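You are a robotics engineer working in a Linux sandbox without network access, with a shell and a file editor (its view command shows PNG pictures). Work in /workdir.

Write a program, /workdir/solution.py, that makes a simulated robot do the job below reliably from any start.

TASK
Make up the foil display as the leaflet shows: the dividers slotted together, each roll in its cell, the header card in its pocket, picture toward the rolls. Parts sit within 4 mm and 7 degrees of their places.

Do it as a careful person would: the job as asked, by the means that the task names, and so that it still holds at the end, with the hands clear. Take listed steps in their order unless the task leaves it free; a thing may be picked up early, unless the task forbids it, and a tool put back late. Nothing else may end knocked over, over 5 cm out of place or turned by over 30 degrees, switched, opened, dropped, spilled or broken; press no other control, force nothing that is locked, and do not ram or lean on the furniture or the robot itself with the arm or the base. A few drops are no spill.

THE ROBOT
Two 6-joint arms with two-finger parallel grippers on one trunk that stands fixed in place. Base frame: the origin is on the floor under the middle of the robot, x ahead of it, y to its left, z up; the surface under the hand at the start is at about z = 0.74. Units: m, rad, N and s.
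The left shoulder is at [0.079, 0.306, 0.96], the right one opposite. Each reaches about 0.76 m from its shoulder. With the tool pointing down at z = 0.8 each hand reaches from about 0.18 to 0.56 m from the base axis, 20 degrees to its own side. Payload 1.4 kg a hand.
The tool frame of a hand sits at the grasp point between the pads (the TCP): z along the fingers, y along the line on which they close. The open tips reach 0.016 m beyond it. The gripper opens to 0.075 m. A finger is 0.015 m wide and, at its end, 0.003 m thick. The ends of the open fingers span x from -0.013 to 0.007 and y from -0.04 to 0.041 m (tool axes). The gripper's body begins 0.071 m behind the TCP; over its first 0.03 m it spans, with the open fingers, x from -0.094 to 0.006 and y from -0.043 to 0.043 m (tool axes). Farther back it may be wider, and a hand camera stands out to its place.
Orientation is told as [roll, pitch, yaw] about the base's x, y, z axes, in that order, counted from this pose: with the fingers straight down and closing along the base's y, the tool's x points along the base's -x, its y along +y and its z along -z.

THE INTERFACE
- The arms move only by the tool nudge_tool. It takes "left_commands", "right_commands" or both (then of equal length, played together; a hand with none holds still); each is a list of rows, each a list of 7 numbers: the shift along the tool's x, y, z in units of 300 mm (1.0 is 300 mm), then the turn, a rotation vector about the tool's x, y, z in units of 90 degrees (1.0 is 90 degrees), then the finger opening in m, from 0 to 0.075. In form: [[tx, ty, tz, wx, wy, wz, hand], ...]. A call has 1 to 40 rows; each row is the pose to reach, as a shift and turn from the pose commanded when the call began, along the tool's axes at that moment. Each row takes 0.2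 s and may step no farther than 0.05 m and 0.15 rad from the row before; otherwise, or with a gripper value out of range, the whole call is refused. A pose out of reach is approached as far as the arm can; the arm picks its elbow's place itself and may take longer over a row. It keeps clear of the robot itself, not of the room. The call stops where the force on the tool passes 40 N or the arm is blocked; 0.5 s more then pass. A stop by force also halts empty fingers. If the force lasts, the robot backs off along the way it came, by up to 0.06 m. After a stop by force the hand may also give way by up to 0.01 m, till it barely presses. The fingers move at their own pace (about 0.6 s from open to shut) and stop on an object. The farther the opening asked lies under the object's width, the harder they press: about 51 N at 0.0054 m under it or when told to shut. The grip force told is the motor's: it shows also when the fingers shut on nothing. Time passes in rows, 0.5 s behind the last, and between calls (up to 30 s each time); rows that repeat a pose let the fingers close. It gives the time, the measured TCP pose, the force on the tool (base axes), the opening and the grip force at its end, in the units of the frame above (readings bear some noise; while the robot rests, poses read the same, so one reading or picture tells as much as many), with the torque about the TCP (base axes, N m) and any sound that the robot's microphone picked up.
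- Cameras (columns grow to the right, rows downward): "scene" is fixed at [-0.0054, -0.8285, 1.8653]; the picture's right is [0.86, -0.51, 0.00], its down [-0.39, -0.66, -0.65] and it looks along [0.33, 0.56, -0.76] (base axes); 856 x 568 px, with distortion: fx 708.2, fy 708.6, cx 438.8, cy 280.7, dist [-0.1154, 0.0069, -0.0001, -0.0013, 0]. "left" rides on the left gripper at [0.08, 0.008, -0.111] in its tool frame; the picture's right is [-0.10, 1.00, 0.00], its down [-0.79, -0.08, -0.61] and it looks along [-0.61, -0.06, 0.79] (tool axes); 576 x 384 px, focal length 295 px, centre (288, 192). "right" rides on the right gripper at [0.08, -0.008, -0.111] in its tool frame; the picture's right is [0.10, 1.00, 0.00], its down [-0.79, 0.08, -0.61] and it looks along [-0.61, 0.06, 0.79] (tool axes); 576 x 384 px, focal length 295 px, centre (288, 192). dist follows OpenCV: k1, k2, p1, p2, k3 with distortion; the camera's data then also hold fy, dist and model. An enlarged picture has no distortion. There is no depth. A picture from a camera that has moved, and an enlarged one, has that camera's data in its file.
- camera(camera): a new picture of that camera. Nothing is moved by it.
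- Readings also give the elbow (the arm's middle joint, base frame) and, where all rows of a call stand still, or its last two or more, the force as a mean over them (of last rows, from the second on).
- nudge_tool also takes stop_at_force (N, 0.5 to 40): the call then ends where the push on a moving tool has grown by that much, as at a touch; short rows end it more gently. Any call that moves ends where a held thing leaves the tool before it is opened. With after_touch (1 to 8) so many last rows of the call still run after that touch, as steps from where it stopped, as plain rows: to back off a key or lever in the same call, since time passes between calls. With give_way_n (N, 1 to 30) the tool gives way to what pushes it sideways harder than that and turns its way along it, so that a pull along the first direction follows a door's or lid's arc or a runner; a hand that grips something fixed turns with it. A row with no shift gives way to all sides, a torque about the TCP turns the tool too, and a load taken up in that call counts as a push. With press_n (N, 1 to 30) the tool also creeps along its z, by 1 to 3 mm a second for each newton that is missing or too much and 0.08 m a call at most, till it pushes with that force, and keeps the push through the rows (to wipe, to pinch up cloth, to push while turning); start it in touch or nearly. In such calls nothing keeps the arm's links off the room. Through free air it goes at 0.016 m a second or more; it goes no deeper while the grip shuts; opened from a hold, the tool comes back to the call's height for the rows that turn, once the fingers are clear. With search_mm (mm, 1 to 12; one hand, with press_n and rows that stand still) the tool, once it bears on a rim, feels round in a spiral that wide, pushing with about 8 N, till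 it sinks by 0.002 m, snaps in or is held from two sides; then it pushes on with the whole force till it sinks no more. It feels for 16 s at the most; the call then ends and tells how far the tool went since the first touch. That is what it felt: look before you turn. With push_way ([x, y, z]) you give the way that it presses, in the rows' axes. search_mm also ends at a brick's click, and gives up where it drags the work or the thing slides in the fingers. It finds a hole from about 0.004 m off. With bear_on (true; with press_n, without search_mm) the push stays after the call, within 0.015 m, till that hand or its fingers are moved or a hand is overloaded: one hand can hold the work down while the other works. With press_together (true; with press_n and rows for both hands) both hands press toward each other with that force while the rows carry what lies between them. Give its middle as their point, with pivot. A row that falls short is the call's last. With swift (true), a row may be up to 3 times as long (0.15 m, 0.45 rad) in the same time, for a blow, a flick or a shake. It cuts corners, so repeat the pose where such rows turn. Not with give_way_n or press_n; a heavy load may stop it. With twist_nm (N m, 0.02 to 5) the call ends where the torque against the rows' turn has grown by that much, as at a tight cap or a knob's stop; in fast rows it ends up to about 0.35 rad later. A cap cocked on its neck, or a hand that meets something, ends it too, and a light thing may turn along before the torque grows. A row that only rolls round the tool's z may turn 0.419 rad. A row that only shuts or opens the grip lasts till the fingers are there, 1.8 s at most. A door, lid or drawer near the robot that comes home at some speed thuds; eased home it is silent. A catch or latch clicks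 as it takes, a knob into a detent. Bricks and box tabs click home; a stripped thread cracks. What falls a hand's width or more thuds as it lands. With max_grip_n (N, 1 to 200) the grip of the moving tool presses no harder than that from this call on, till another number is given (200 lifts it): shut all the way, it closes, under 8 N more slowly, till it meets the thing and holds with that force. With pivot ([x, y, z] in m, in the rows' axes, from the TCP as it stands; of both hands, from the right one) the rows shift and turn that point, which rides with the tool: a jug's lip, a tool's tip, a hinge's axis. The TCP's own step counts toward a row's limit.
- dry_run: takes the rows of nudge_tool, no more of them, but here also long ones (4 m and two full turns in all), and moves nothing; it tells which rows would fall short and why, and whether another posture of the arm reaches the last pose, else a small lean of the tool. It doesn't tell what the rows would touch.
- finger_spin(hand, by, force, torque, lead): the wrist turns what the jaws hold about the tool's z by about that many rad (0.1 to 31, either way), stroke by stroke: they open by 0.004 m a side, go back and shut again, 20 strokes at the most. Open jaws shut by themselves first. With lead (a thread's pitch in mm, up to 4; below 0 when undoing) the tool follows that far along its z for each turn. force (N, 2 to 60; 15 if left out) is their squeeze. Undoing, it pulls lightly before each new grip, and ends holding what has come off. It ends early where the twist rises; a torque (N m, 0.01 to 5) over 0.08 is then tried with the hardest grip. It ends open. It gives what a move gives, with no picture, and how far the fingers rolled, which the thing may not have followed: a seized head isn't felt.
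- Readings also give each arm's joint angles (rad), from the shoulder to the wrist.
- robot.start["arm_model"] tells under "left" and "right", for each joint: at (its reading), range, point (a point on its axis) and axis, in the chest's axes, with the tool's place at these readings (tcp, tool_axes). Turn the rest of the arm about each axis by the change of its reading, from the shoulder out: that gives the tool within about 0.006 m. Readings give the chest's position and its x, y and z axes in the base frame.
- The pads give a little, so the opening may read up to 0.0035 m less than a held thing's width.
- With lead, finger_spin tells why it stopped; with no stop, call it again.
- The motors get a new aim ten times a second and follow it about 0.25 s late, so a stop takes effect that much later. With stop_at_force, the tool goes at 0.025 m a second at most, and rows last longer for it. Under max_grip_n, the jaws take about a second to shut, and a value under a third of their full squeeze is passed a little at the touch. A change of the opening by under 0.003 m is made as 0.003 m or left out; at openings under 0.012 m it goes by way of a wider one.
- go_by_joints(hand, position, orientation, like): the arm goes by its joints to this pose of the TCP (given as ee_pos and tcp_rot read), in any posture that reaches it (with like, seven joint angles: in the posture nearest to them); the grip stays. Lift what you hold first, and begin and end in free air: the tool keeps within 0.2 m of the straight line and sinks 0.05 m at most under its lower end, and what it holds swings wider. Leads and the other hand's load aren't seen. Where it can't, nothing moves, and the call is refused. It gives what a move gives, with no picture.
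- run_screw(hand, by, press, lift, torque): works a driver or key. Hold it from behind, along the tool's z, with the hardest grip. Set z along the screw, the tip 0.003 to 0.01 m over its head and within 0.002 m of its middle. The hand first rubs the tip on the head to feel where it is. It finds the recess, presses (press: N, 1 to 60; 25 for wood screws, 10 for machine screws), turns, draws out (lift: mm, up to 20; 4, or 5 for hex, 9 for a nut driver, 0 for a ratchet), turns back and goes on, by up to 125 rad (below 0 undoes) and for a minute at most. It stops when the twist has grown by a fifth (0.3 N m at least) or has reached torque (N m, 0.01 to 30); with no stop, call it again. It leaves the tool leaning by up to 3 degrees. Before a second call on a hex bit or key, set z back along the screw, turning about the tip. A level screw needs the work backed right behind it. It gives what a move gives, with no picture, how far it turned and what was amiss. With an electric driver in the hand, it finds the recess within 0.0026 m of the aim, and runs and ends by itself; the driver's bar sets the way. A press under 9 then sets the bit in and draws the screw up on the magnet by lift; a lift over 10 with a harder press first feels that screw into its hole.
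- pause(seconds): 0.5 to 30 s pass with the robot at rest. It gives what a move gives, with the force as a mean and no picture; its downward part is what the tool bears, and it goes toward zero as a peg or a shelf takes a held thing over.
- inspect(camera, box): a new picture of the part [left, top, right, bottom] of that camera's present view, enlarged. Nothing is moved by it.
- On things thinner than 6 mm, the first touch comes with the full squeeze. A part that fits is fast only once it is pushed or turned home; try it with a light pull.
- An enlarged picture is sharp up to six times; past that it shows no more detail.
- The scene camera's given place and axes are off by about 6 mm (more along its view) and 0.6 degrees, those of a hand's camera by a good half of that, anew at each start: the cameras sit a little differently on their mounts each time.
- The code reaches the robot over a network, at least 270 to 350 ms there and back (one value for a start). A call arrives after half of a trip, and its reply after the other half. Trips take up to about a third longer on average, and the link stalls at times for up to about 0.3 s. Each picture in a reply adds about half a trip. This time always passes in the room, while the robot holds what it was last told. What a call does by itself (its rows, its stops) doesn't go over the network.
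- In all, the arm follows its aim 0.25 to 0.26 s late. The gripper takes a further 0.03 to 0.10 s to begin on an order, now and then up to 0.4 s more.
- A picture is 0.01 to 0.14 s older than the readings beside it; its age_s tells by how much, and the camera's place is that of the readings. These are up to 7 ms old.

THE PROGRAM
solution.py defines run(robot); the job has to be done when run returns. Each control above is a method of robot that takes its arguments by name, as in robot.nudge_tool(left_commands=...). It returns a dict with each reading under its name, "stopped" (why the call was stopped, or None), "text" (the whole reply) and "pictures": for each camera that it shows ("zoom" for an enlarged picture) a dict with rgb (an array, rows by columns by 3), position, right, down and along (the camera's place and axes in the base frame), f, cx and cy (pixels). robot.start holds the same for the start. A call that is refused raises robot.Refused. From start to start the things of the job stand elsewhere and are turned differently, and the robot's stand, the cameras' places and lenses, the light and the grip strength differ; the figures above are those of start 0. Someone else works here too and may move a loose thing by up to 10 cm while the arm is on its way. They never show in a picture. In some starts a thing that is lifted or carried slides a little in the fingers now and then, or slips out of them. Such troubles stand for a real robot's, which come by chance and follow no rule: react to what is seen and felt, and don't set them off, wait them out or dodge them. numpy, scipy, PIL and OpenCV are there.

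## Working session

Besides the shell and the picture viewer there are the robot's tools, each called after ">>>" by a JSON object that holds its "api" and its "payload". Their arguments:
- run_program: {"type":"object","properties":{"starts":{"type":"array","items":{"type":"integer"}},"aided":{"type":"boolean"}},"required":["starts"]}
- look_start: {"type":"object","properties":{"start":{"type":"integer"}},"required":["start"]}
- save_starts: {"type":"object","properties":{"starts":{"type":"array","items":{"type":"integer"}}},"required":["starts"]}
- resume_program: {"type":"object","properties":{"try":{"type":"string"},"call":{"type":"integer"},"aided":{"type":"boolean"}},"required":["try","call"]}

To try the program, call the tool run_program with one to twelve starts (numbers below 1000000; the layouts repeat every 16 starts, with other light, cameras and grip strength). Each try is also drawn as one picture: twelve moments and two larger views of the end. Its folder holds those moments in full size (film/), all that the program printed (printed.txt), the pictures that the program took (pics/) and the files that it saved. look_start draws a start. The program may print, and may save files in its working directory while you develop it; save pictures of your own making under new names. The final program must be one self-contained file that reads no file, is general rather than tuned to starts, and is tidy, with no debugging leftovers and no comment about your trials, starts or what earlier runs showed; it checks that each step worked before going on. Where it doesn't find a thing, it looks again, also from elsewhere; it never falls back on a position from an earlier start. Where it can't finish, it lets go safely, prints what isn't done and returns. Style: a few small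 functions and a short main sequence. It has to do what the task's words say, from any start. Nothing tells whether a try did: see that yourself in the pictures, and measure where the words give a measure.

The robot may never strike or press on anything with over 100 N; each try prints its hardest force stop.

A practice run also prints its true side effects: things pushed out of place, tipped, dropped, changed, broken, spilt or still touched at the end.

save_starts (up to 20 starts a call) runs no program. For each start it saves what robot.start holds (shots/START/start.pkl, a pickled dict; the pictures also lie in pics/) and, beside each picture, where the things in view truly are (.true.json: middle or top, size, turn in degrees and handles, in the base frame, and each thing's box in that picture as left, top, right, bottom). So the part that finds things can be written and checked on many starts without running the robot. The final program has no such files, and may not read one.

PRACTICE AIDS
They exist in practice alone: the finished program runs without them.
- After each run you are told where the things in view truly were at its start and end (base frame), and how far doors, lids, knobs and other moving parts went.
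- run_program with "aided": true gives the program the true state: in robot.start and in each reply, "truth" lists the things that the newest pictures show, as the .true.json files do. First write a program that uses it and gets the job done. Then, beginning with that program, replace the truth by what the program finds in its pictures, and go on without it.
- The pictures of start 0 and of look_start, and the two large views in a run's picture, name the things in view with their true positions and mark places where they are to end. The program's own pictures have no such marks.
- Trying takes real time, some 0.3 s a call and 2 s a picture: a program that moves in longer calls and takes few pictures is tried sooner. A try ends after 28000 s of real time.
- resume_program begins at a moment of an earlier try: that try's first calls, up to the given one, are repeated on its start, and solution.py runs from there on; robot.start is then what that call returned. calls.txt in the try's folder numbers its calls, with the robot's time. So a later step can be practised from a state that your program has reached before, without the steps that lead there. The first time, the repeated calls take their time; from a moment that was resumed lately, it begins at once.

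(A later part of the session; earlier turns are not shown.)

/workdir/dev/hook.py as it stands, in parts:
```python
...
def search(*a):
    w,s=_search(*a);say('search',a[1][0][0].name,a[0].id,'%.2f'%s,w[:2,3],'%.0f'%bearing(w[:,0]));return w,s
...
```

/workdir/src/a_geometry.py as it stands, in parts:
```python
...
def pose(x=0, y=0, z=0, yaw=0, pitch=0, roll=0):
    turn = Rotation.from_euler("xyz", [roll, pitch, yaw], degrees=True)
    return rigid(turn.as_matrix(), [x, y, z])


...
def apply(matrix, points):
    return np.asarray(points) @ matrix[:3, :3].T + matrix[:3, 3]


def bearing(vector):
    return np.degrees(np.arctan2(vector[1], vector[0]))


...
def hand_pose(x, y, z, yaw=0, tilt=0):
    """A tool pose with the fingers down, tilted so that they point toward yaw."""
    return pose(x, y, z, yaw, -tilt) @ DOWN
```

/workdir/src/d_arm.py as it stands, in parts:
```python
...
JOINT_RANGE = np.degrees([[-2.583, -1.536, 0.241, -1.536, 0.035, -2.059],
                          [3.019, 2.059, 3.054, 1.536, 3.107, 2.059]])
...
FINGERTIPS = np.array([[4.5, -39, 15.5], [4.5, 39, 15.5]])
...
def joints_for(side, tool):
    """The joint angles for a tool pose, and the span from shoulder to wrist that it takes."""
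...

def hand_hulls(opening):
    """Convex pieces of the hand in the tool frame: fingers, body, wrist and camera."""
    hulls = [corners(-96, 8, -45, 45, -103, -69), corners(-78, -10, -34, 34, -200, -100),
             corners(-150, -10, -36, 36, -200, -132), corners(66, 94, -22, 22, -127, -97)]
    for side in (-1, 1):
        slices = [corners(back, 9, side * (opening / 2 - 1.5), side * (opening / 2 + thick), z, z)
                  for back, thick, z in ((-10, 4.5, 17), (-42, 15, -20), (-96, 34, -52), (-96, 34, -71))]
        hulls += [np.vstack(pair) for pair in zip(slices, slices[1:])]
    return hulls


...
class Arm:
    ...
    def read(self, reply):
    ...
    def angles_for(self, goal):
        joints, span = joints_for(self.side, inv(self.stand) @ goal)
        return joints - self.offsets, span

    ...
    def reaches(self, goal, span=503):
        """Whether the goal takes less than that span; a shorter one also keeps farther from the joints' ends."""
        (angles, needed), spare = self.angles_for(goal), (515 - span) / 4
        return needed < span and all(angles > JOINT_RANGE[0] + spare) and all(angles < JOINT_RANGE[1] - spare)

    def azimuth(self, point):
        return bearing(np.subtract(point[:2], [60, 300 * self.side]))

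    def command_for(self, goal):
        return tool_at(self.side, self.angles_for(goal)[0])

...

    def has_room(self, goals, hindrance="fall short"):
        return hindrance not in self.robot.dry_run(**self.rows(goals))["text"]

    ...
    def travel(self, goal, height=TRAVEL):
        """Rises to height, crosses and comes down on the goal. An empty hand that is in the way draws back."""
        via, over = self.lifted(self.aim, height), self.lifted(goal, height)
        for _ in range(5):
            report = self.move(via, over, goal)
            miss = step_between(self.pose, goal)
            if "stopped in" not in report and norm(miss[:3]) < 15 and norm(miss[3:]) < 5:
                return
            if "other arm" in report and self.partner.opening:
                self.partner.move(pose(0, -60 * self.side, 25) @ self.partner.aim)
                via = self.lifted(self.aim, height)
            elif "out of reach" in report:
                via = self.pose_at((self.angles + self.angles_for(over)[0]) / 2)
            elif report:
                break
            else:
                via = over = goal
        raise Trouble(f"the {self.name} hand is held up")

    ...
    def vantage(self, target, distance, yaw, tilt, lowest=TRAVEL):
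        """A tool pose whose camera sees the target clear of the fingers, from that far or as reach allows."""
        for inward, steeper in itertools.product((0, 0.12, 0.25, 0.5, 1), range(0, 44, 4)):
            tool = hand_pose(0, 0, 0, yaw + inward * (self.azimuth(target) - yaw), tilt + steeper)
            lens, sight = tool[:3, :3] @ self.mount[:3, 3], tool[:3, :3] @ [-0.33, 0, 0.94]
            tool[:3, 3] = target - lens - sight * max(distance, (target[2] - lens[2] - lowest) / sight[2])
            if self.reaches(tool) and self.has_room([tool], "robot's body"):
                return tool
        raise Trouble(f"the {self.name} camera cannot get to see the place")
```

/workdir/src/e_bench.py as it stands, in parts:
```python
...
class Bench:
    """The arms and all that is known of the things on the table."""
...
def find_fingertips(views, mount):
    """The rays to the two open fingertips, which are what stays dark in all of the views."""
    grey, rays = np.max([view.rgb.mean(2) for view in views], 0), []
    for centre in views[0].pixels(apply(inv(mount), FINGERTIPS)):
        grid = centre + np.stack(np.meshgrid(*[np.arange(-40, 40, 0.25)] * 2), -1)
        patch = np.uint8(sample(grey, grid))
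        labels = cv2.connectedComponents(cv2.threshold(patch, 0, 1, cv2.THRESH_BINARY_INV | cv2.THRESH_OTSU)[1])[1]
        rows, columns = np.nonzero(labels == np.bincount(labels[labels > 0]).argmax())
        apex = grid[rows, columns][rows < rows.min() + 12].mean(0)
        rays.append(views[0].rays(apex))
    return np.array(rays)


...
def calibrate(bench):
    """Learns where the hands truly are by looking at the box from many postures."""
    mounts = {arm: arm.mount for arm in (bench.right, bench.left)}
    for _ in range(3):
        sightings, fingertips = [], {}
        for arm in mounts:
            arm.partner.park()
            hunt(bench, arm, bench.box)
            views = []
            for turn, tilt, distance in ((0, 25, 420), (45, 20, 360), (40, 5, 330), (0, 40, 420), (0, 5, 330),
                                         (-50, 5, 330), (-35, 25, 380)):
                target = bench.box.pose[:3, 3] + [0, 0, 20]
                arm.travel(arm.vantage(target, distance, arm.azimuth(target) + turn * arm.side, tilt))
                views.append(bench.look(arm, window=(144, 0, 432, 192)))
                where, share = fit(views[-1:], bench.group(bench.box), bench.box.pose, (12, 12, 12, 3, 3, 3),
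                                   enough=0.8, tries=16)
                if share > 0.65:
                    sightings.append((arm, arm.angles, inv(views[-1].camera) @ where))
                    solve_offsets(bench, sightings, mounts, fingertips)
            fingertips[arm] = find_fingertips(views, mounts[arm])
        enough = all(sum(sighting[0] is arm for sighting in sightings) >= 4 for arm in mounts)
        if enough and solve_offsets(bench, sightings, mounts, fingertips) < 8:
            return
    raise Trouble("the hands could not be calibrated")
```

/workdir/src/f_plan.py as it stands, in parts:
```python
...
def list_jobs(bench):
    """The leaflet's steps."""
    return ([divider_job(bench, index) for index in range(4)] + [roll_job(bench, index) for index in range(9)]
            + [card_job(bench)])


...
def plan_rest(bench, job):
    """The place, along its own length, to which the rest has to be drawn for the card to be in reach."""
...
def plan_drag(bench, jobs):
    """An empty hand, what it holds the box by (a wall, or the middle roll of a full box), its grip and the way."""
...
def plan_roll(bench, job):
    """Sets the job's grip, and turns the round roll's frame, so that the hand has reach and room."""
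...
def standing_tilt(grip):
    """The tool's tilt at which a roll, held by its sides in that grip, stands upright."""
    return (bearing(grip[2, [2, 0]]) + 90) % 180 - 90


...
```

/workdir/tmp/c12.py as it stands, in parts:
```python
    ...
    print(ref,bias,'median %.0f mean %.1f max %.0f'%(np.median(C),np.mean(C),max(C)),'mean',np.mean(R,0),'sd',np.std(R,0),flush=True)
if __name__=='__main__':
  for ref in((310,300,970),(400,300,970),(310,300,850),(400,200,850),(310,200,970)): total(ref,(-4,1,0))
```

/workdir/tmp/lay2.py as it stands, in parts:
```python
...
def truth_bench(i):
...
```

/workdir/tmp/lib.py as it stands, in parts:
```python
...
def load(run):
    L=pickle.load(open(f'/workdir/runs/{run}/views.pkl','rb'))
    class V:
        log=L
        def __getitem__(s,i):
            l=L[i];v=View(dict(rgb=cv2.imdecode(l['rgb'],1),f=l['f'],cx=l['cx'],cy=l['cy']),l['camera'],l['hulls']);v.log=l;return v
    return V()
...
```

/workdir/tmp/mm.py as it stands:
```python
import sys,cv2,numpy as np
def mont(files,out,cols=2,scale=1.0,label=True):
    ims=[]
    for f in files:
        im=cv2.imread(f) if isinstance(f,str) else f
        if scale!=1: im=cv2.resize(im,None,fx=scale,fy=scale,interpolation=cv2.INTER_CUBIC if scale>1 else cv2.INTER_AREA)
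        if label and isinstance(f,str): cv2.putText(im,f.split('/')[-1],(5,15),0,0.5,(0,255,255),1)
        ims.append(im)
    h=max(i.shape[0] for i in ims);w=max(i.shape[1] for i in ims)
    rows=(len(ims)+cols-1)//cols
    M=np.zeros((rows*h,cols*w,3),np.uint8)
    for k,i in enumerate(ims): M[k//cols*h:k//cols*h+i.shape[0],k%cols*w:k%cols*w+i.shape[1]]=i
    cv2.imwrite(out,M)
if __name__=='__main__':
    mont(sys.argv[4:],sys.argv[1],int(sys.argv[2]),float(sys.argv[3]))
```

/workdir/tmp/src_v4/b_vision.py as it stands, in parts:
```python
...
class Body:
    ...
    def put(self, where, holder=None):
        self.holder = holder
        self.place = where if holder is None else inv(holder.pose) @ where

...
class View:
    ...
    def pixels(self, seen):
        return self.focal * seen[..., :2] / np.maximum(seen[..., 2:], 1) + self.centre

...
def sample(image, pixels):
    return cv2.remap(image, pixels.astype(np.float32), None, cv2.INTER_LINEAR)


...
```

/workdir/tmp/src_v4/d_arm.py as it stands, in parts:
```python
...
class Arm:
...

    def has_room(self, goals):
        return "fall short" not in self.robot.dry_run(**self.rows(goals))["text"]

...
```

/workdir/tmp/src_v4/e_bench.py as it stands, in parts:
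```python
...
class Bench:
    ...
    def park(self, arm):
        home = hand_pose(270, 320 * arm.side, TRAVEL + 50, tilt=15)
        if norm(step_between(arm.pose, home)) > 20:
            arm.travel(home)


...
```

View /workdir/tmp/a.png

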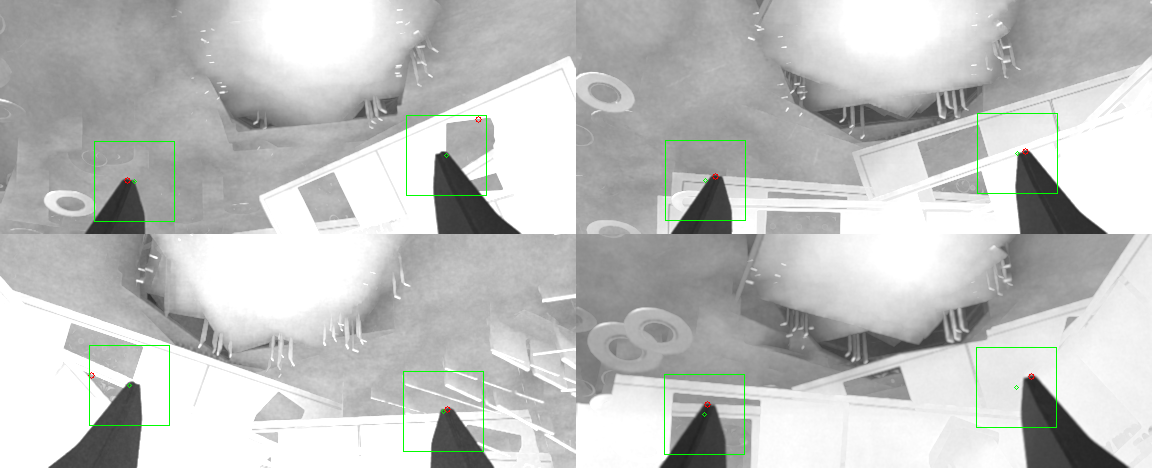

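```bash
cd /workdir && python3 - <<'E'
def sub(f,a,b,n=1):
    s=open(f).read();assert s.count(a)>=1,(f,a);assert n==0 or s.count(a)==n,(f,a,s.count(a));open(f,'w').write(s.replace(a,b))
f='src/e_bench.py'
sub(f,'patch = np.uint8(sample(grey, grid))','patch = np.uint8(np.minimum(sample(grey, grid), np.percentile(grey, 30)))')
sub(f,'mounts, fingertips) < 8:','mounts, fingertips) < 5:')
E
cat > dev/x10.py <<'E'
def run(robot):
    import re
    b=Bench(robot);b.left.park();b.right.park();a=b.right;rng=np.random.default_rng(0);out=[]
    while len(out)<420:
        y=rng.uniform(-480,130);z=rng.choice([rng.uniform(770,860),rng.uniform(860,1040)]);t=rng.uniform(0,55);turn=rng.uniform(-90,90)
        yaw=a.azimuth([330,y])+turn
        G=[hand_pose(x,y,z,yaw,t) for x in np.arange(400,60,-9.)]
        G=[g for g in itertools.takewhile(lambda g:a.reaches(g,505),G)]
        if len(G)<12: continue
        rows=[hand_pose(400,-300,1000,0,20),pose(z=max(0,960-z))@G[0]]+G
        try: txt=robot.r.dry_run(**a.rows(rows))['text']
        except Exception as e: txt=str(e)
        out.append((np.array([a.command_for(g) for g in rows]),txt))
    pickle.dump(out,open('probe.pkl','wb'))
    for o in out[:4]: print(o[1][:300])
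E
./mk.sh dev/x10.py; cd tmp; cat > f2.py <<'E'
from lib import *
import os
R=[]
for d in sorted(glob.glob('/workdir/runs/0[34]*')):
    run=os.path.basename(d)
    if run<'036' or not os.path.exists(d+'/calib.pkl'): continue
    V=load(run);S,M,F=pickle.load(open(d+'/calib.pkl','rb'))
    ids=[i for i,l in enumerate(V.log[:24]) if abs(l['f']/V.log[0]['f']-2)<.1][:14]
    for name,ii in(('right',ids[:7]),('left',ids[7:])):
        vs=[V[i] for i in ii];t=vs[0].pixels(find_fingertips(vs,M[name]));R.append((t-vs[0].pixels(F[name])).ravel())
        if np.abs(R[-1]).max()>1: print(run,name,R[-1],(t-vs[0].pixels(apply(inv(M[name]),FINGERTIPS))).ravel())
print(len(R),np.median(R,0))
E
python3 f2.py
```

```text
038_start30 right [  0.09   0.48 -14.15   7.28] [ -5.04   2.75 -10.34   3.03]
039_start30 right [  0.01   0.3  -13.39   8.19] [ -4.97   2.74 -10.04   2.95]
040_start30 right [ 0.14  0.67 -9.48  9.67] [-5.03  2.92 -9.99  2.79]
040_start38 left [  0.04   0.01 -35.27  33.35] [-7.41 -1.03 -3.38 -2.31]
56 [-0.02  0.26  0.01  0.3 ]
```

>>> {"api": "run_program", "payload": {"starts": [0], "aided": true}}

```text
start 0: the program ran to its end; ended at 148 s after 422 calls; force stops 0; side effects: none; picture: runs/041_start0/film.png
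truly, at the start (base frame, m): display box middle [0.467, -0.068, 0.762], turned -76.0 degrees; slotted divider middle [0.436, 0.237, 0.766], turned -94.0 degrees; slotted divider middle [0.481, 0.233, 0.766], turned -94.0 degrees; slotted divider middle [0.526, 0.23, 0.766], turned -94.0 degrees; slotted divider middle [0.571, 0.227, 0.766], turned -94.0 degrees; header card middle [0.613, 0.224, 0.821], turned -94.0 degrees; gold foil roll middle [0.456, -0.346, 0.772], turned -104.0 degrees; silver foil roll middle [0.386, -0.201, 0.772], turned -101.0 degrees; orange foil roll middle [0.628, -0.21, 0.772], turned -84.0 degrees; red foil roll middle [0.331, -0.389, 0.772], turned -82.0 degrees; pink foil roll middle [0.608, -0.15, 0.772], turned -75.0 degrees; purple foil roll middle [0.545, -0.216, 0.772], turned -58.0 degrees; blue foil roll middle [0.311, -0.168, 0.772], turned -101.0 degrees; green foil roll middle [0.596, -0.386, 0.772], turned -122.0 degrees; black foil roll middle [0.45, -0.208, 0.772], turned -118.0 degrees; small letter t block middle [0.37, 0.49, 0.752], turned -98.0 degrees
truly, at the end (base frame, m): display box middle [0.467, -0.068, 0.762], turned -76.0 degrees; slotted divider middle [0.436, 0.237, 0.766], turned -94.0 degrees; slotted divider middle [0.481, 0.233, 0.766], turned -94.0 degrees; slotted divider middle [0.526, 0.23, 0.766], turned -94.0 degrees; slotted divider middle [0.571, 0.227, 0.766], turned -94.0 degrees; header card middle [0.613, 0.224, 0.821], turned -94.0 degrees; gold foil roll middle [0.456, -0.346, 0.772], turned -104.0 degrees; silver foil roll middle [0.386, -0.201, 0.772], turned -101.0 degrees; orange foil roll middle [0.628, -0.21, 0.772], turned -84.0 degrees; red foil roll middle [0.331,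 -0.389, 0.772], turned -82.0 degrees; pink foil roll middle [0.608, -0.15, 0.772], turned -75.0 degrees; purple foil roll middle [0.545, -0.216, 0.772], turned -58.0 degrees; blue foil roll middle [0.311, -0.168, 0.772], turned -101.0 degrees; green foil roll middle [0.596, -0.386, 0.772], turned -122.0 degrees; black foil roll middle [0.45, -0.208, 0.772], turned -118.0 degrees; small letter t block middle [0.37, 0.49, 0.752], turned -98.0 degrees
right hand would fall short: row 24, 25, 26, 27, 28, 29, 30, 31, 32, 33, 34, 35, 36, 37 (row 24: the arm would meet the robot's body; short by 0.006 m and 0.0 rad; no clear posture reaches the last pose from here)
right hand would fall short: row 24, 25, 26, 27, 28, 29, 30 (row 24: the arm would meet the robot's body; short by 0.006 m and 0.0 rad; no clear posture reaches the last pose from here)
every row is in reach
every row is in reach
```

```bash
cd /workdir/tmp && cat > b1.py <<'E'
from lib import *
import re,collections
np.set_printoptions(precision=0)
O=pickle.load(open('/workdir/runs/041_start0/probe.pkl','rb'));C=collections.Counter();FREE=[];HIT=[]
for rows,txt in O:
    m=re.search(r'\(row (\d+): ([^;]*);',txt)
    if not m: FREE+=list(rows[2:]);C['free' if 'every' in txt else txt[:60]]+=1;continue
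    k=int(m[1])-1;C[m[2]]+=1
    if k>3:
        FREE+=list(rows[2:k-1])
        if 'body' in m[2]: HIT.append(rows[k])
FREE=np.array(FREE);HIT=np.array(HIT)
if __name__=='__main__':
    print(C,len(FREE),len(HIT))
    P={'cam':[80,-8,-111],'wrist':[-44,0,-166],'back':[-96,0,-86],'tip':[0,0,16],'motor':[-150,0,-166]}
    im=np.full((500,1200,3),255,np.uint8)
    for j,(n,p) in enumerate(list(P.items())[:3]):
        for S,r in((FREE[::3],1),(HIT,3)):
            for q in S[:,:3,:3]@p+S[:,:3,3]:
                if q[0]<330:
                    c=(200,200,200) if r==1 else tuple(map(int,cv2.applyColorMap(np.uint8([[np.clip((q[2]-820)/1.4,0,255)]]),cv2.COLORMAP_JET)[0,0]))
                    cv2.circle(im,(int(j*400+40+q[0]),int(100-q[1]*.7)),r,c,-1)
        for x in(0,100,200,300): cv2.line(im,(j*400+40+x,0),(j*400+40+x,500),(0,0,0))
        cv2.putText(im,n,(j*400+5,20),0,.7,(0,0,0),2)
    for y in(0,-300): cv2.line(im,(0,int(100-y*.7)),(1200,int(100-y*.7)),(0,0,0))
    cv2.imwrite('a.png',im)
E
python3 b1.py
```

```text
Counter({"the arm would meet the robot's body": 298, 'free': 104, 'joint 4 at its end (1 is at the shoulder)': 16, "the arm can't take that pose from this posture": 2}) 9426 298
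```

View /workdir/tmp/a.png

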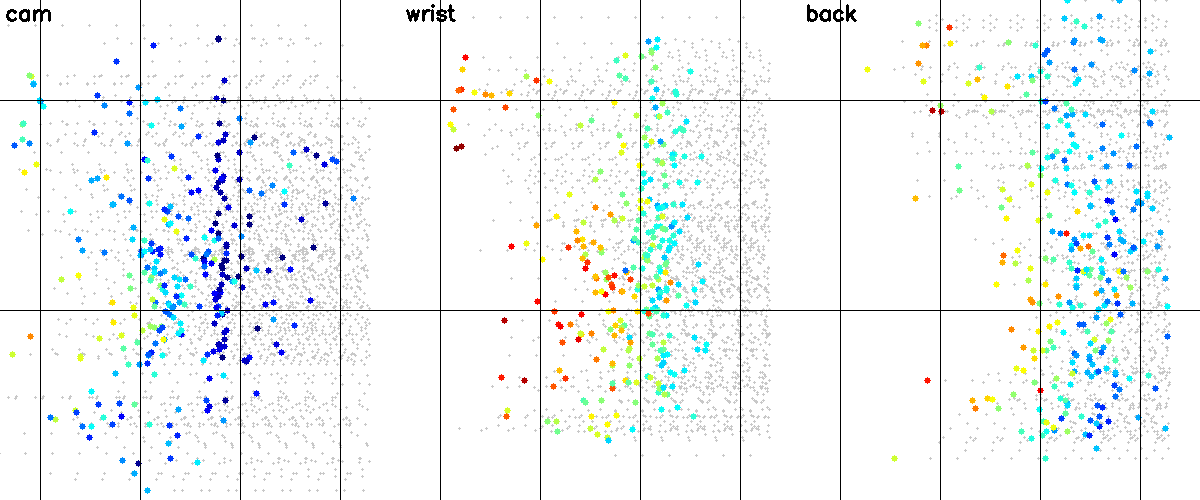

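```bash
cd /workdir/tmp && cat > b2.py <<'E'
from b1 import *
from scipy.optimize import differential_evolution
def clear(S,p,PT):
    q=np.einsum('nij,kj->nki',S[:,:3,:3],PT)+S[:,None,:3,3]
    o=np.stack([q[...,0]-p[0],q[...,2]-p[1]],-1)
    plat=norm(np.maximum(o,0),axis=-1)+np.minimum(o.max(-1),0)-p[2]
    sh=np.hypot(q[...,0]-60,q[...,1]+300)-p[3]
    pole=np.hypot(q[...,0]-p[4],q[...,1])-p[5]
    return np.stack([plat,sh,pole],-1)
for PT in ([[80,0,-111],[0,0,16]],[[80,0,-111],[0,0,16],[-80,0,-86]],[[80,0,-111],[0,0,0],[-44,0,-150]],[[80,0,-111],[0,30,0],[0,-30,0],[-60,0,-100]]):
    PT=np.array(PT,float)
    def cost(p):
        h=clear(HIT,p,PT).min((1,2));f=clear(FREE[::4],p,PT).min((1,2))
        return np.minimum(np.maximum(h+4,0),40).mean()*3+np.maximum(-f,0).mean()*4
    o=differential_evolution(cost,[(100,220),(780,950),(0,50),(40,160),(-80,50),(30,160)],seed=0,maxiter=40,popsize=10,tol=1e-3,polish=False)
    h=clear(HIT,o.x,PT);f=clear(FREE,o.x,PT).min((1,2));hm=h.min((1,2))
    print(PT.tolist(),o.x,'%.1f'%o.fun,'hit clear pct',np.percentile(hm,[5,50,90,95,99,100]),'free rejected %.3f'%(f<0).mean(),np.bincount(h.reshape(len(h),-1).argmin(1)))
for s in HIT[hm>5]:
    j,sp=joints_for(-1,s);print(s[:3,3],j,round(sp),apply(s,PT[0]))
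E
python3 b2.py
```

```text
[[80.0, 0.0, -111.0], [0.0, 0.0, 16.0]] [177. 832.  48.  87. -72. 107.] 14.2 hit clear pct [-50. -21.   1.  14.  34.  37.] free rejected 0.112 [ 87  60  14 131   5   1]
[[80.0, 0.0, -111.0], [0.0, 0.0, 16.0], [-80.0, 0.0, -86.0]] [216. 878.   5.  86. -80. 116.] 13.5 hit clear pct [-47. -21.   2.  10.  28.  35.] free rejected 0.123 [ 94  58  14 123   3   0   4   1   1]
[[80.0, 0.0, -111.0], [0.0, 0.0, 0.0], [-44.0, 0.0, -150.0]] [178. 829.  49.  94. -79. 116.] 14.2 hit clear pct [-49. -21.  -2.  15.  30.  33.] free rejected 0.111 [ 81  56  14 128   2   0   0  16   1]
[[80.0, 0.0, -111.0], [0.0, 30.0, 0.0], [0.0, -30.0, 0.0], [-60.0, 0.0, -100.0]] [157. 830.  49.  94. -77. 113.] 9.8 hit clear pct [-41. -18.  -3.   7.  13.  30.] free rejected 0.088 [72 61 14 75  7  0 60  8  0  0  0  1]
[ 72. -21. 937.] [ 89.   2. 112.  57.  84. -35.] 339 [ 128. -103. 1030.]
[ 153. -204.  915.] [ 73. -31. 143.  73. 126.  98.] 220 [  33. -152.  958.]
[ 188. -297.  924.] [ 25. -42. 145.  69. 122.  75.] 215 [ 111. -196.  974.]
[ 188. -314.  908.] [-20. -30. 142.  66.  93.  66.] 224 [ 183. -227. 1014.]
[ 180. -351.  922.] [-36. -37. 142.  69.  66. -76.] 224 [  89. -429.  989.]
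[ 179. -351.  919.] [ -0. -39. 145.  69. 122.  81.] 215 [ 164. -226.  970.]
[ 242. -392.  777.] [-25.   6. 150.  22. 107.  84.] 192 [ 278. -289.  860.]
[ 242. -240.  863.] [ 40. -35. 162.  27. 127.  50.] 143 [ 114. -198.  886.]
[243.  -4. 797.] [ 60.  28. 112.  34.  81. -58.] 338 [289. -91. 892.]
[260. -79. 800.] [ 56.  22. 122.  36.  90. -70.] 301 [ 307. -145.  911.]
[ 116. -188.  948.] [ 52. -36. 136.  83.  96. 115.] 251 [  73. -107. 1050.]
[ 170. -232.  890.] [ 75. -39. 155.  66. 136.  93.] 172 [  41. -191.  910.]
[242.  -1. 796.] [ 61.  29. 111.  34.  82. -55.] 341 [286. -89. 892.]
[ 189. -286.  926.] [-20. -46. 146.  68.  56. -69.] 208 [ 109. -388.  969.]
[ 188. -262.  909.] [ -14.  -31.  145.   72.   52. -100.] 213 [ 175. -393.  947.]
[ 171. -369.  904.] [-55. -43. 150.  63.  58. -71.] 194 [  49. -409.  954.]
[ 189. -320.  903.] [ 12. -32. 145.  70. 120.  96.] 212 [ 173. -195.  957.]
```

```bash
cd /workdir && python3 - <<'E'
def sub(f,a,b,n=1):
    s=open(f).read();assert s.count(a)>=1,(f,a);assert n==0 or s.count(a)==n,(f,a,s.count(a));open(f,'w').write(s.replace(a,b))
f='src/d_arm.py'
sub(f,'''def hand_hulls(opening):''','''def body_room(side, tool):
    """How far the camera, the wrist and the fingers keep from the robot's own platform, pole and shoulder."""
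    points = apply(tool, [[80, 0, -111], [-44, 0, -166], [0, -35, 0], [0, 35, 0]])
    platform = norm(np.maximum(points[:, ::2] - [160, 830], 0), axis=1) - 50
    pole = norm(points[:, :2] - [-75, 0], axis=1) - [125, 170, 150, 150]
    shoulder = norm(points[:, :2] - [60, 300 * side], axis=1) - [95, 95, 125, 125]
    return np.min([platform, pole, shoulder])


def hand_hulls(opening):''')
sub(f,'''        """Whether the goal takes less than that span; a shorter one also keeps farther from the joints' ends."""
        (angles, needed), spare = self.angles_for(goal), (515 - span) / 4
        return needed < span and all(angles > JOINT_RANGE[0] + spare) and all(angles < JOINT_RANGE[1] - spare)
''','''        """Whether the goal takes less than that span; a shorter one also asks for more to spare elsewhere."""
        (angles, needed), spare = self.angles_for(goal), (515 - span) / 4
        in_range = all(angles > JOINT_RANGE[0] + spare) and all(angles < JOINT_RANGE[1] - spare)
        return needed < span and in_range and body_room(self.side, goal) > 2 * spare
''')
sub(f,'''    def has_room(self, goals, hindrance="fall short"):
        return hindrance not in''','''    def has_room(self, goals):
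        return "fall short" not in''')
sub(f,''' and self.has_room([tool], "robot's body"):''',':')
sub(f,'''        for inward, steeper in itertools.product((0, 0.12, 0.25, 0.5, 1), range(0, 44, 4)):
            tool = hand_pose(0, 0, 0, yaw + inward * (self.azimuth(target) - yaw), tilt + steeper)
''','''        for inward, more in itertools.product((0, 0.12, 0.25, 0.5, 1), sorted(range(-12, 44, 4), key=abs)):
            tool = hand_pose(0, 0, 0, yaw + inward * (self.azimuth(target) - yaw), tilt + more)
''')
sub(f,'''            elif "out of reach" in report:
''','''            elif "robot's body" in report:
                via = pose(70) @ self.aim
            elif "out of reach" in report:
''')
E
cd tmp; cat > b3.py <<'E'
from b1 import *
h=np.array([body_room(-1,s) for s in HIT]);f=np.array([body_room(-1,s) for s in FREE[::3]])
print('hit',np.percentile(h,[5,50,90,95,99,100]),'free rejected',(f<6).mean())
for s in HIT[h>6]: print(s[:3,3],joints_for(-1,s)[0],body_room(-1,s).round())
from lay2 import truth_bench
for i in range(16):
    b=truth_bench(i);J=list_jobs(b);o=''
    for a in(b.right,b.left):
        t=b.box.pose[:3,3]+[0,0,20];T=[]
        for turn,tilt,d in ((0, 25, 420), (45, 20, 360), (40, 5, 330), (0, 40, 420), (0, 5, 330),(-50, 5, 330), (-35, 25, 380)):
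            v=a.vantage(t,d,a.azimuth(t)+turn*a.side,tilt);T.append(round(np.degrees(np.arccos(-v[2,2]))-tilt))
        o+=' '+a.name[0]+''.join('%d,'%x for x in T)
    r0=b.rest.pose;r=plan_rest(b,J[-1]);b.rest.put(r@pose(-5*(norm(r-r0)>5)))
    arm,thing,grip,W=plan_drag(b,J);b.box.put(W[-1]);box=W[-1]
    o+=' box %s %.0f'%(box[:2,3].astype(int),bearing(box[:,0]))
    for j in(J[0],J[2],J[4],J[-1]):
        a=j.arm.partner;yaw=bearing((box@j.seat)[:,0])-90*a.side;yaw+=np.clip(a.azimuth(box[:,3])-yaw,-15,15)
        for target,turn in((([45, 0, 30], 65), ([10, -15, 30], 0)) if j is J[-1] else (([0, 0, 30], 0),)):
            v=a.vantage(apply(box,target),430,yaw+turn,28)
            o+=' |%+.0f t%.0f sw%.0f'%(bearing(v[:,2])-yaw-turn,np.degrees(np.arccos(-v[2,2])),a.angles_for(v)[0][0])
    T=[]
    for j in J[4:13]:
        if j.part.place is None: continue
        plan_roll(b,j);T.append('%d/%d'%(round(standing_tilt(j.grip)),round(bearing(j.part.pose[:,0])-j.arm.azimuth(j.part.pose[:,3]))));j.part.put(box@j.seat,b.box)
    print(i,o,' '.join(t for t in T if t!='20/0'),flush=True)
E
python3 b3.py
```

```text
hit [-54. -24. -11.  -5.   2.  22.] free rejected 0.15977084659452578
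[260. -79. 800.] [ 56.  22. 122.  36.  90. -70.] 22.0
0  r0,0,4,0,0,4,0, l0,4,16,0,12,16,0, box [417 -18] 24 |+0 t28 sw40 |-7 t28 sw8 |+0 t28 sw48 |-8 t40 sw-1 |+0 t28 sw36 30/10 30/0
1  r0,0,12,0,8,16,0, l0,8,20,0,12,20,0, box [436  19] 21 |+0 t28 sw46 |+0 t32 sw9 |+0 t28 sw39 |-7 t36 sw7 |+0 t28 sw42 25/0 25/0 20/10 25/0
2  r0,0,8,0,8,8,0, l0,0,12,0,8,16,0, box [412  30] 4 |-0 t28 sw63 |+0 t28 sw19 |+0 t28 sw39 |+0 t28 sw16 |-0 t28 sw60 25/0 25/0 50/-10 35/0
3  r0,4,16,0,12,16,0, l0,0,8,0,4,8,0, box [463  35] 32 |+0 t28 sw41 |-17 t28 sw15 |+0 t28 sw40 |-16 t32 sw14 |+0 t28 sw38 35/0 35/0 45/20 25/0 25/0 45/0
4  r0,4,16,0,12,16,0, l0,0,12,0,8,12,0, box [430  53] 9 |+0 t28 sw59 |+0 t28 sw20 |+0 t28 sw36 |+0 t28 sw18 |+0 t28 sw56 30/0 25/0 25/40 20/-50
5  r0,12,24,0,16,24,0, l0,0,12,0,8,12,0, box [462  41] 31 |+0 t28 sw42 |-16 t28 sw16 |-0 t28 sw38 |-16 t32 sw14 |+0 t28 sw39 35/0 35/0 35/0 25/0 25/0 25/0 35/0
6  r0,0,8,0,4,4,0, l0,0,4,0,0,4,0, box [396  50] -9 |+0 t28 sw72 |+0 t28 sw31 |+0 t28 sw36 |+0 t28 sw23 |+0 t28 sw70 25/0 20/10 20/20
7  r0,0,12,0,8,12,0, l0,0,4,0,4,4,0, box [429  77] 4 |-0 t28 sw64 |+0 t28 sw26 |+0 t28 sw34 |+0 t28 sw22 |-0 t28 sw61 35/0 30/0 25/0 30/20 30/0 20/30
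8  r0,0,4,0,4,4,0, l0,0,8,0,4,8,0, box [411  21] 6 |-0 t28 sw61 |+0 t28 sw17 |+0 t28 sw41 |+0 t28 sw15 |-0 t28 sw58 25/0 20/-20 20/20
9  r0,0,4,0,0,4,0, l0,0,8,0,4,8,0, box [367  35] 5 |-0 t28 sw71 |+0 t28 sw23 |+0 t24 sw43 |+0 t28 sw19 |-0 t28 sw68 20/-50 30/0 20/20 35/0
10  r0,0,12,0,8,12,0, l0,12,24,0,16,28,0, box [438  14] 24 |+0 t28 sw42 |-7 t28 sw13 |+0 t28 sw40 |-16 t28 sw14 |+0 t28 sw38 25/0 25/10 20/-10
11  r0,8,20,0,16,24,0, l0,0,8,0,4,8,0, box [450  69] 18 |-0 t28 sw52 |+0 t28 sw19 |-0 t28 sw33 |-7 t32 sw16 |-0 t28 sw49 35/0 35/0 35/0 30/0 45/0 20/10 30/0
12  r0,0,8,0,8,8,0, l0,0,8,0,4,8,0, box [434  15] 20 |+0 t28 sw46 |+0 t28 sw13 |+0 t28 sw39 |-7 t32 sw10 |+0 t28 sw42 25/-10 25/-20 20/10 45/0 30/0
13  r0,0,12,0,8,16,0, l0,4,16,0,12,16,0, box [433  50] 11 |+0 t28 sw57 |+0 t28 sw19 |+0 t28 sw36 |+0 t32 sw14 |+0 t28 sw54 30/0 25/0 50/40 25/0 25/0 20/50 25/0Traceback (most recent call last):
  File "/workdir/tmp/b3.py", line 14, in <module>
    arm,thing,grip,W=plan_drag(b,J);b.box.put(W[-1]);box=W[-1]
                     ~~~~~~~~~^^^^^
  File "/workdir/src/f_plan.py", line 196, in plan_drag
    raise Trouble("the box is out of reach")
lib.Trouble: the box is out of reach
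```

```bash
cd /workdir && ./mk.sh && wc -l src/*.py solution.py && cat mk.sh && cat src/a_geometry.py
```

```text
    75 src/a_geometry.py
   293 src/b_vision.py
   118 src/c_search.py
   207 src/d_arm.py
   140 src/e_bench.py
   288 src/f_plan.py
   271 src/g_work.py
    49 src/h_job.py
    31 src/z_main.py
  1563 solution.py
  3035 total
#!/bin/bash
cat /workdir/src/[a-y]_*.py ${1:-/workdir/src/z_main.py} /workdir/dev/hook.py > /workdir/solution.py
python3 -m py_compile /workdir/solution.py
"""Makes up the foil display: dividers, rolls, header card.

The hand cameras find each thing by fitting a block model of it to the edges in
the picture. One hand carries a part while the other looks on, and the part is
steered into its seat as both cameras see it against the box.
Lengths are in mm, angles in degrees, and poses are 4 x 4 matrices.
"""
import heapq
import itertools

import cv2
import numpy as np
from numpy.linalg import inv, norm
from scipy.optimize import least_squares
from scipy.spatial.transform import Rotation

TABLE = 740.0


class Trouble(Exception):
    """A step that could not be done."""


# ---------------------------------------------------------------- geometry

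def rigid(axes, place):
    matrix = np.eye(4)
    matrix[:3, :3], matrix[:3, 3] = axes, place
    return matrix


def pose(x=0, y=0, z=0, yaw=0, pitch=0, roll=0):
    turn = Rotation.from_euler("xyz", [roll, pitch, yaw], degrees=True)
    return rigid(turn.as_matrix(), [x, y, z])


def from_step(step):
    """The pose for a shift and a rotation vector."""
    return rigid(Rotation.from_rotvec(step[3:], degrees=True).as_matrix(), step[:3])


def step_between(a, b):
    """The shift and rotation vector from a to b, along a's axes."""
    change = inv(a) @ b
    return np.r_[change[:3, 3], Rotation.from_matrix(change[:3, :3]).as_rotvec(degrees=True)]


def between(a, b, share):
    return a @ from_step(share * step_between(a, b))


def apply(matrix, points):
    return np.asarray(points) @ matrix[:3, :3].T + matrix[:3, 3]


def bearing(vector):
    return np.degrees(np.arctan2(vector[1], vector[0]))


def levelled(where):
    """The pose set flat on the table."""
    return pose(*where[:2, 3], TABLE, bearing(where[:, 0]))


def corners(x0, x1, y0, y1, z0, z1):
    return np.array(list(itertools.product((x0, x1), (y0, y1), (z0, z1))), float)


DOWN = pose(pitch=180)


def hand_pose(x, y, z, yaw=0, tilt=0):
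    """A tool pose with the fingers down, tilted so that they point toward yaw."""
    return pose(x, y, z, yaw, -tilt) @ DOWN
```

```bash
cd /workdir && cat src/d_arm.py
```

```text
# ---------------------------------------------------------------- arms

UPPER_ARM, FOREARM, ELBOW_BEND = 264.0, np.hypot(245, 60), bearing([245, 60])
JOINT_RANGE = np.degrees([[-2.583, -1.536, 0.241, -1.536, 0.035, -2.059],
                          [3.019, 2.059, 3.054, 1.536, 3.107, 2.059]])
BACKLASH = 0.15
TRAVEL = TABLE + 200
FINGERTIPS = np.array([[4.5, -39, 15.5], [4.5, 39, 15.5]])


def tool_at(side, joints):
    swing, shoulder, elbow, pitch, lean, roll = joints
    return (pose(60, 300 * side, 960, yaw=-side * swing) @ pose(20, pitch=shoulder)
            @ pose(0, 0, UPPER_ARM, pitch=elbow - 90) @ pose(245, 0, 60, pitch=pitch - 90)
            @ pose(0, 0, -74, roll=side * (lean - 90)) @ pose(yaw=side * roll) @ hand_pose(-44, 0, -166.3))


def joints_for(side, tool):
    """The joint angles for a tool pose, and the span from shoulder to wrist that it takes."""
    wrist = apply(tool, [-44, 0, -166.3]) - [60, 300 * side, 960]
    turned = pose(yaw=-bearing(wrist)) @ tool
    lean, pitch = np.degrees(np.arcsin(turned[1, 2])), bearing([-turned[2, 2], turned[0, 2]])
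    roll = bearing((inv(pose(pitch=-pitch, roll=lean)) @ turned @ DOWN)[:, 0])
    out = norm(wrist[:2]) - 20 - 74 * np.sin(np.radians(pitch))
    up = wrist[2] + 74 * np.cos(np.radians(pitch))
    span = np.hypot(out, up)
    bend = np.arccos(min(1, (span ** 2 - UPPER_ARM ** 2 - FOREARM ** 2) / (2 * UPPER_ARM * FOREARM)))
    shoulder = bearing([up, out]) - bearing([UPPER_ARM + FOREARM * np.cos(bend), FOREARM * np.sin(bend)])
    elbow = np.degrees(bend) + ELBOW_BEND
    joints = [-side * bearing(wrist), shoulder, elbow, 180 - pitch - shoulder - elbow, 90 + side * lean, side * roll]
    return np.array(joints), span


def body_room(side, tool):
    """How far the camera, the wrist and the fingers keep from the robot's own platform, pole and shoulder."""
    points = apply(tool, [[80, 0, -111], [-44, 0, -166], [0, -35, 0], [0, 35, 0]])
    platform = norm(np.maximum(points[:, ::2] - [160, 830], 0), axis=1) - 50
    pole = norm(points[:, :2] - [-75, 0], axis=1) - [125, 170, 150, 150]
    shoulder = norm(points[:, :2] - [60, 300 * side], axis=1) - [95, 95, 125, 125]
    return np.min([platform, pole, shoulder])


def hand_hulls(opening):
    """Convex pieces of the hand in the tool frame: fingers, body, wrist and camera."""
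    hulls = [corners(-96, 8, -45, 45, -103, -69), corners(-78, -10, -34, 34, -200, -100),
             corners(-150, -10, -36, 36, -200, -132), corners(66, 94, -22, 22, -127, -97)]
    for side in (-1, 1):
        slices = [corners(back, 9, side * (opening / 2 - 1.5), side * (opening / 2 + thick), z, z)
                  for back, thick, z in ((-10, 4.5, 17), (-42, 15, -20), (-96, 34, -52), (-96, 34, -71))]
        hulls += [np.vstack(pair) for pair in zip(slices, slices[1:])]
    return hulls


def camera_pose(picture):
    axes = np.c_[picture["right"], picture["down"], picture["along"]]
    return rigid(Rotation.from_matrix(axes).as_matrix(), 1000 * np.array(picture["position"]))


class Arm:
    """One arm. Its pose is the true one as far as the errors of its joint readings are known."""

    def __init__(self, robot, name):
        self.robot, self.name, self.side = robot, name, 1 if name == "left" else -1
        self.partner, self.slack, self.joints, self.opening = None, 0.0, None, 75.0
        self.set_offsets(np.zeros(6))
        self.read(robot.start)
        self.command = self.reading
        picture = robot.start["pictures"][name]
        self.mount = inv(self.reading) @ camera_pose(picture)
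        self.focal, self.centre = picture["f"], np.array([picture["cx"], picture["cy"]])

    def set_offsets(self, offsets):
        """Takes the joints' errors as known; they turn the tool, but hardly shift it, in front of the shoulder."""
        front = joints_for(self.side, hand_pose(340, 300 * self.side, 970))[0]
        shift = (tool_at(self.side, front) - tool_at(self.side, front + offsets))[:3, 3]
        self.offsets, self.stand = offsets, pose(*shift + [-4.5, 3 * self.side, 0])

    def read(self, reply):
        turn = Rotation.from_euler("xyz", reply[self.name + "_tcp_rot"]).as_matrix()
        self.reading = rigid(turn, 1000 * np.array(reply[self.name + "_ee_pos"])) @ DOWN
        self.width = 1000 * reply[self.name + "_opening"]
        joints = joints_for(self.side, self.reading)[0]
        if self.joints is not None:
            self.slack = np.clip(self.slack + self.joints[0] - joints[0], -BACKLASH, BACKLASH)
        self.joints = joints

    @property
    def angles(self):
        return self.joints + self.slack * np.eye(6)[0]

    def pose_at(self, angles):
        return self.stand @ tool_at(self.side, angles + self.offsets)

    def angles_for(self, goal):
        joints, span = joints_for(self.side, inv(self.stand) @ goal)
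        return joints - self.offsets, span

    @property
    def pose(self):
        return self.pose_at(self.angles)

    @property
    def aim(self):
        """Where the tool was last told to be."""
        return self.pose_at(joints_for(self.side, self.command)[0])

    def reaches(self, goal, span=503):
        """Whether the goal takes less than that span; a shorter one also asks for more to spare elsewhere."""
        (angles, needed), spare = self.angles_for(goal), (515 - span) / 4
        in_range = all(angles > JOINT_RANGE[0] + spare) and all(angles < JOINT_RANGE[1] - spare)
        return needed < span and in_range and body_room(self.side, goal) > 2 * spare

    def azimuth(self, point):
        return bearing(np.subtract(point[:2], [60, 300 * self.side]))

    def command_for(self, goal):
        return tool_at(self.side, self.angles_for(goal)[0])

    def rows(self, goals):
        steps = [step_between(self.command, self.command_for(goal)) / np.repeat([300, 90], 3) for goal in goals]
        return {self.name + "_commands": [step.tolist() + [self.opening / 1000] for step in steps]}

    def has_room(self, goals):
        return "fall short" not in self.robot.dry_run(**self.rows(goals))["text"]

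    def follow(self, goals, **options):
        """Runs through tool poses, one a row; gives the robot's report if it did not get through."""
        for first in range(0, len(goals), 40):
            reply = self.robot.nudge_tool(**self.rows(goals[first:first + 40]), **options)
            self.read(reply)
            if reply["stopped"] or "out of reach" in reply["text"]:
                self.command = self.reading
                if "left the tool" in reply["text"]:
                    raise Trouble(f"something slipped from the {self.name} hand")
                return reply["text"]
            self.command = self.command_for(goals[:first + 40][-1])
        return ""

    def move(self, *stops, pace=30, **options):
        """Goes along straight lines through the stops, at pace mm a row, and comes to rest."""
        goals = [self.aim]
        for stop in stops:
            start, step = goals[-1], step_between(goals[-1], stop)
            count = int(max(norm(step[:3]) / pace, norm(step[3:]) / min(pace / 2, 6)) + 0.999)
            goals += [between(start, stop, (row + 1) / count) for row in range(count)]
        return self.follow(goals[1:] + goals[-1:] * (4 if pace > 10 else 1), **options)

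    def lifted(self, tool, height):
        """The tool pose raised to that height, or as near to it as the arm reaches."""
        poses = (pose(z=lift) @ tool for lift in np.arange(height - tool[2, 3], 0, -5))
        return next((raised for raised in poses if self.reaches(raised, 508)), tool)

    def travel(self, goal, height=TRAVEL):
        """Rises to height, crosses and comes down on the goal. An empty hand that is in the way draws back."""
        via, over = self.lifted(self.aim, height), self.lifted(goal, height)
        for _ in range(5):
            report = self.move(via, over, goal)
            miss = step_between(self.pose, goal)
            if "stopped in" not in report and norm(miss[:3]) < 15 and norm(miss[3:]) < 5:
                return
            if "other arm" in report and self.partner.opening:
                self.partner.move(pose(0, -60 * self.side, 25) @ self.partner.aim)
                via = self.lifted(self.aim, height)
            elif "robot's body" in report:
                via = pose(70) @ self.aim
            elif "out of reach" in report:
                via = self.pose_at((self.angles + self.angles_for(over)[0]) / 2)
            elif report:
                break
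            else:
                via = over = goal
        raise Trouble(f"the {self.name} hand is held up")

    def park(self):
        home = hand_pose(270, 320 * self.side, TRAVEL + 50, tilt=15)
        if norm(step_between(self.pose, home)) > 20:
            self.travel(home)

    def shift(self, *stops, pace=4, **options):
        """Goes slowly through the stops, allowing for how far the tool now trails its aim."""
        lag = step_between(self.pose, self.aim)
        lag = from_step(lag * 18 / max(18, norm(lag[:3])))
        self.move(*[stop @ lag for stop in stops], pace=pace, **options)

    def grip(self, opening, **options):
        self.opening = float(opening)
        self.follow([self.aim] * 2, **options)

    def holds(self, thing):
        least, most = (30, 67) if thing.is_round else (0.6, 6)
        return self.opening == 0 and least < self.width < most

    def hulls(self, tool=None, opening=None):
        tool = self.pose if tool is None else tool
        return [apply(tool, hull) for hull in hand_hulls(self.width if opening is None else opening)]

    def vantage(self, target, distance, yaw, tilt, lowest=TRAVEL):
        """A tool pose whose camera sees the target clear of the fingers, from that far or as reach allows."""
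        for inward, more in itertools.product((0, 0.12, 0.25, 0.5, 1), sorted(range(-12, 44, 4), key=abs)):
            tool = hand_pose(0, 0, 0, yaw + inward * (self.azimuth(target) - yaw), tilt + more)
            lens, sight = tool[:3, :3] @ self.mount[:3, 3], tool[:3, :3] @ [-0.33, 0, 0.94]
            tool[:3, 3] = target - lens - sight * max(distance, (target[2] - lens[2] - lowest) / sight[2])
            if self.reaches(tool):
                return tool
        raise Trouble(f"the {self.name} camera cannot get to see the place")
```

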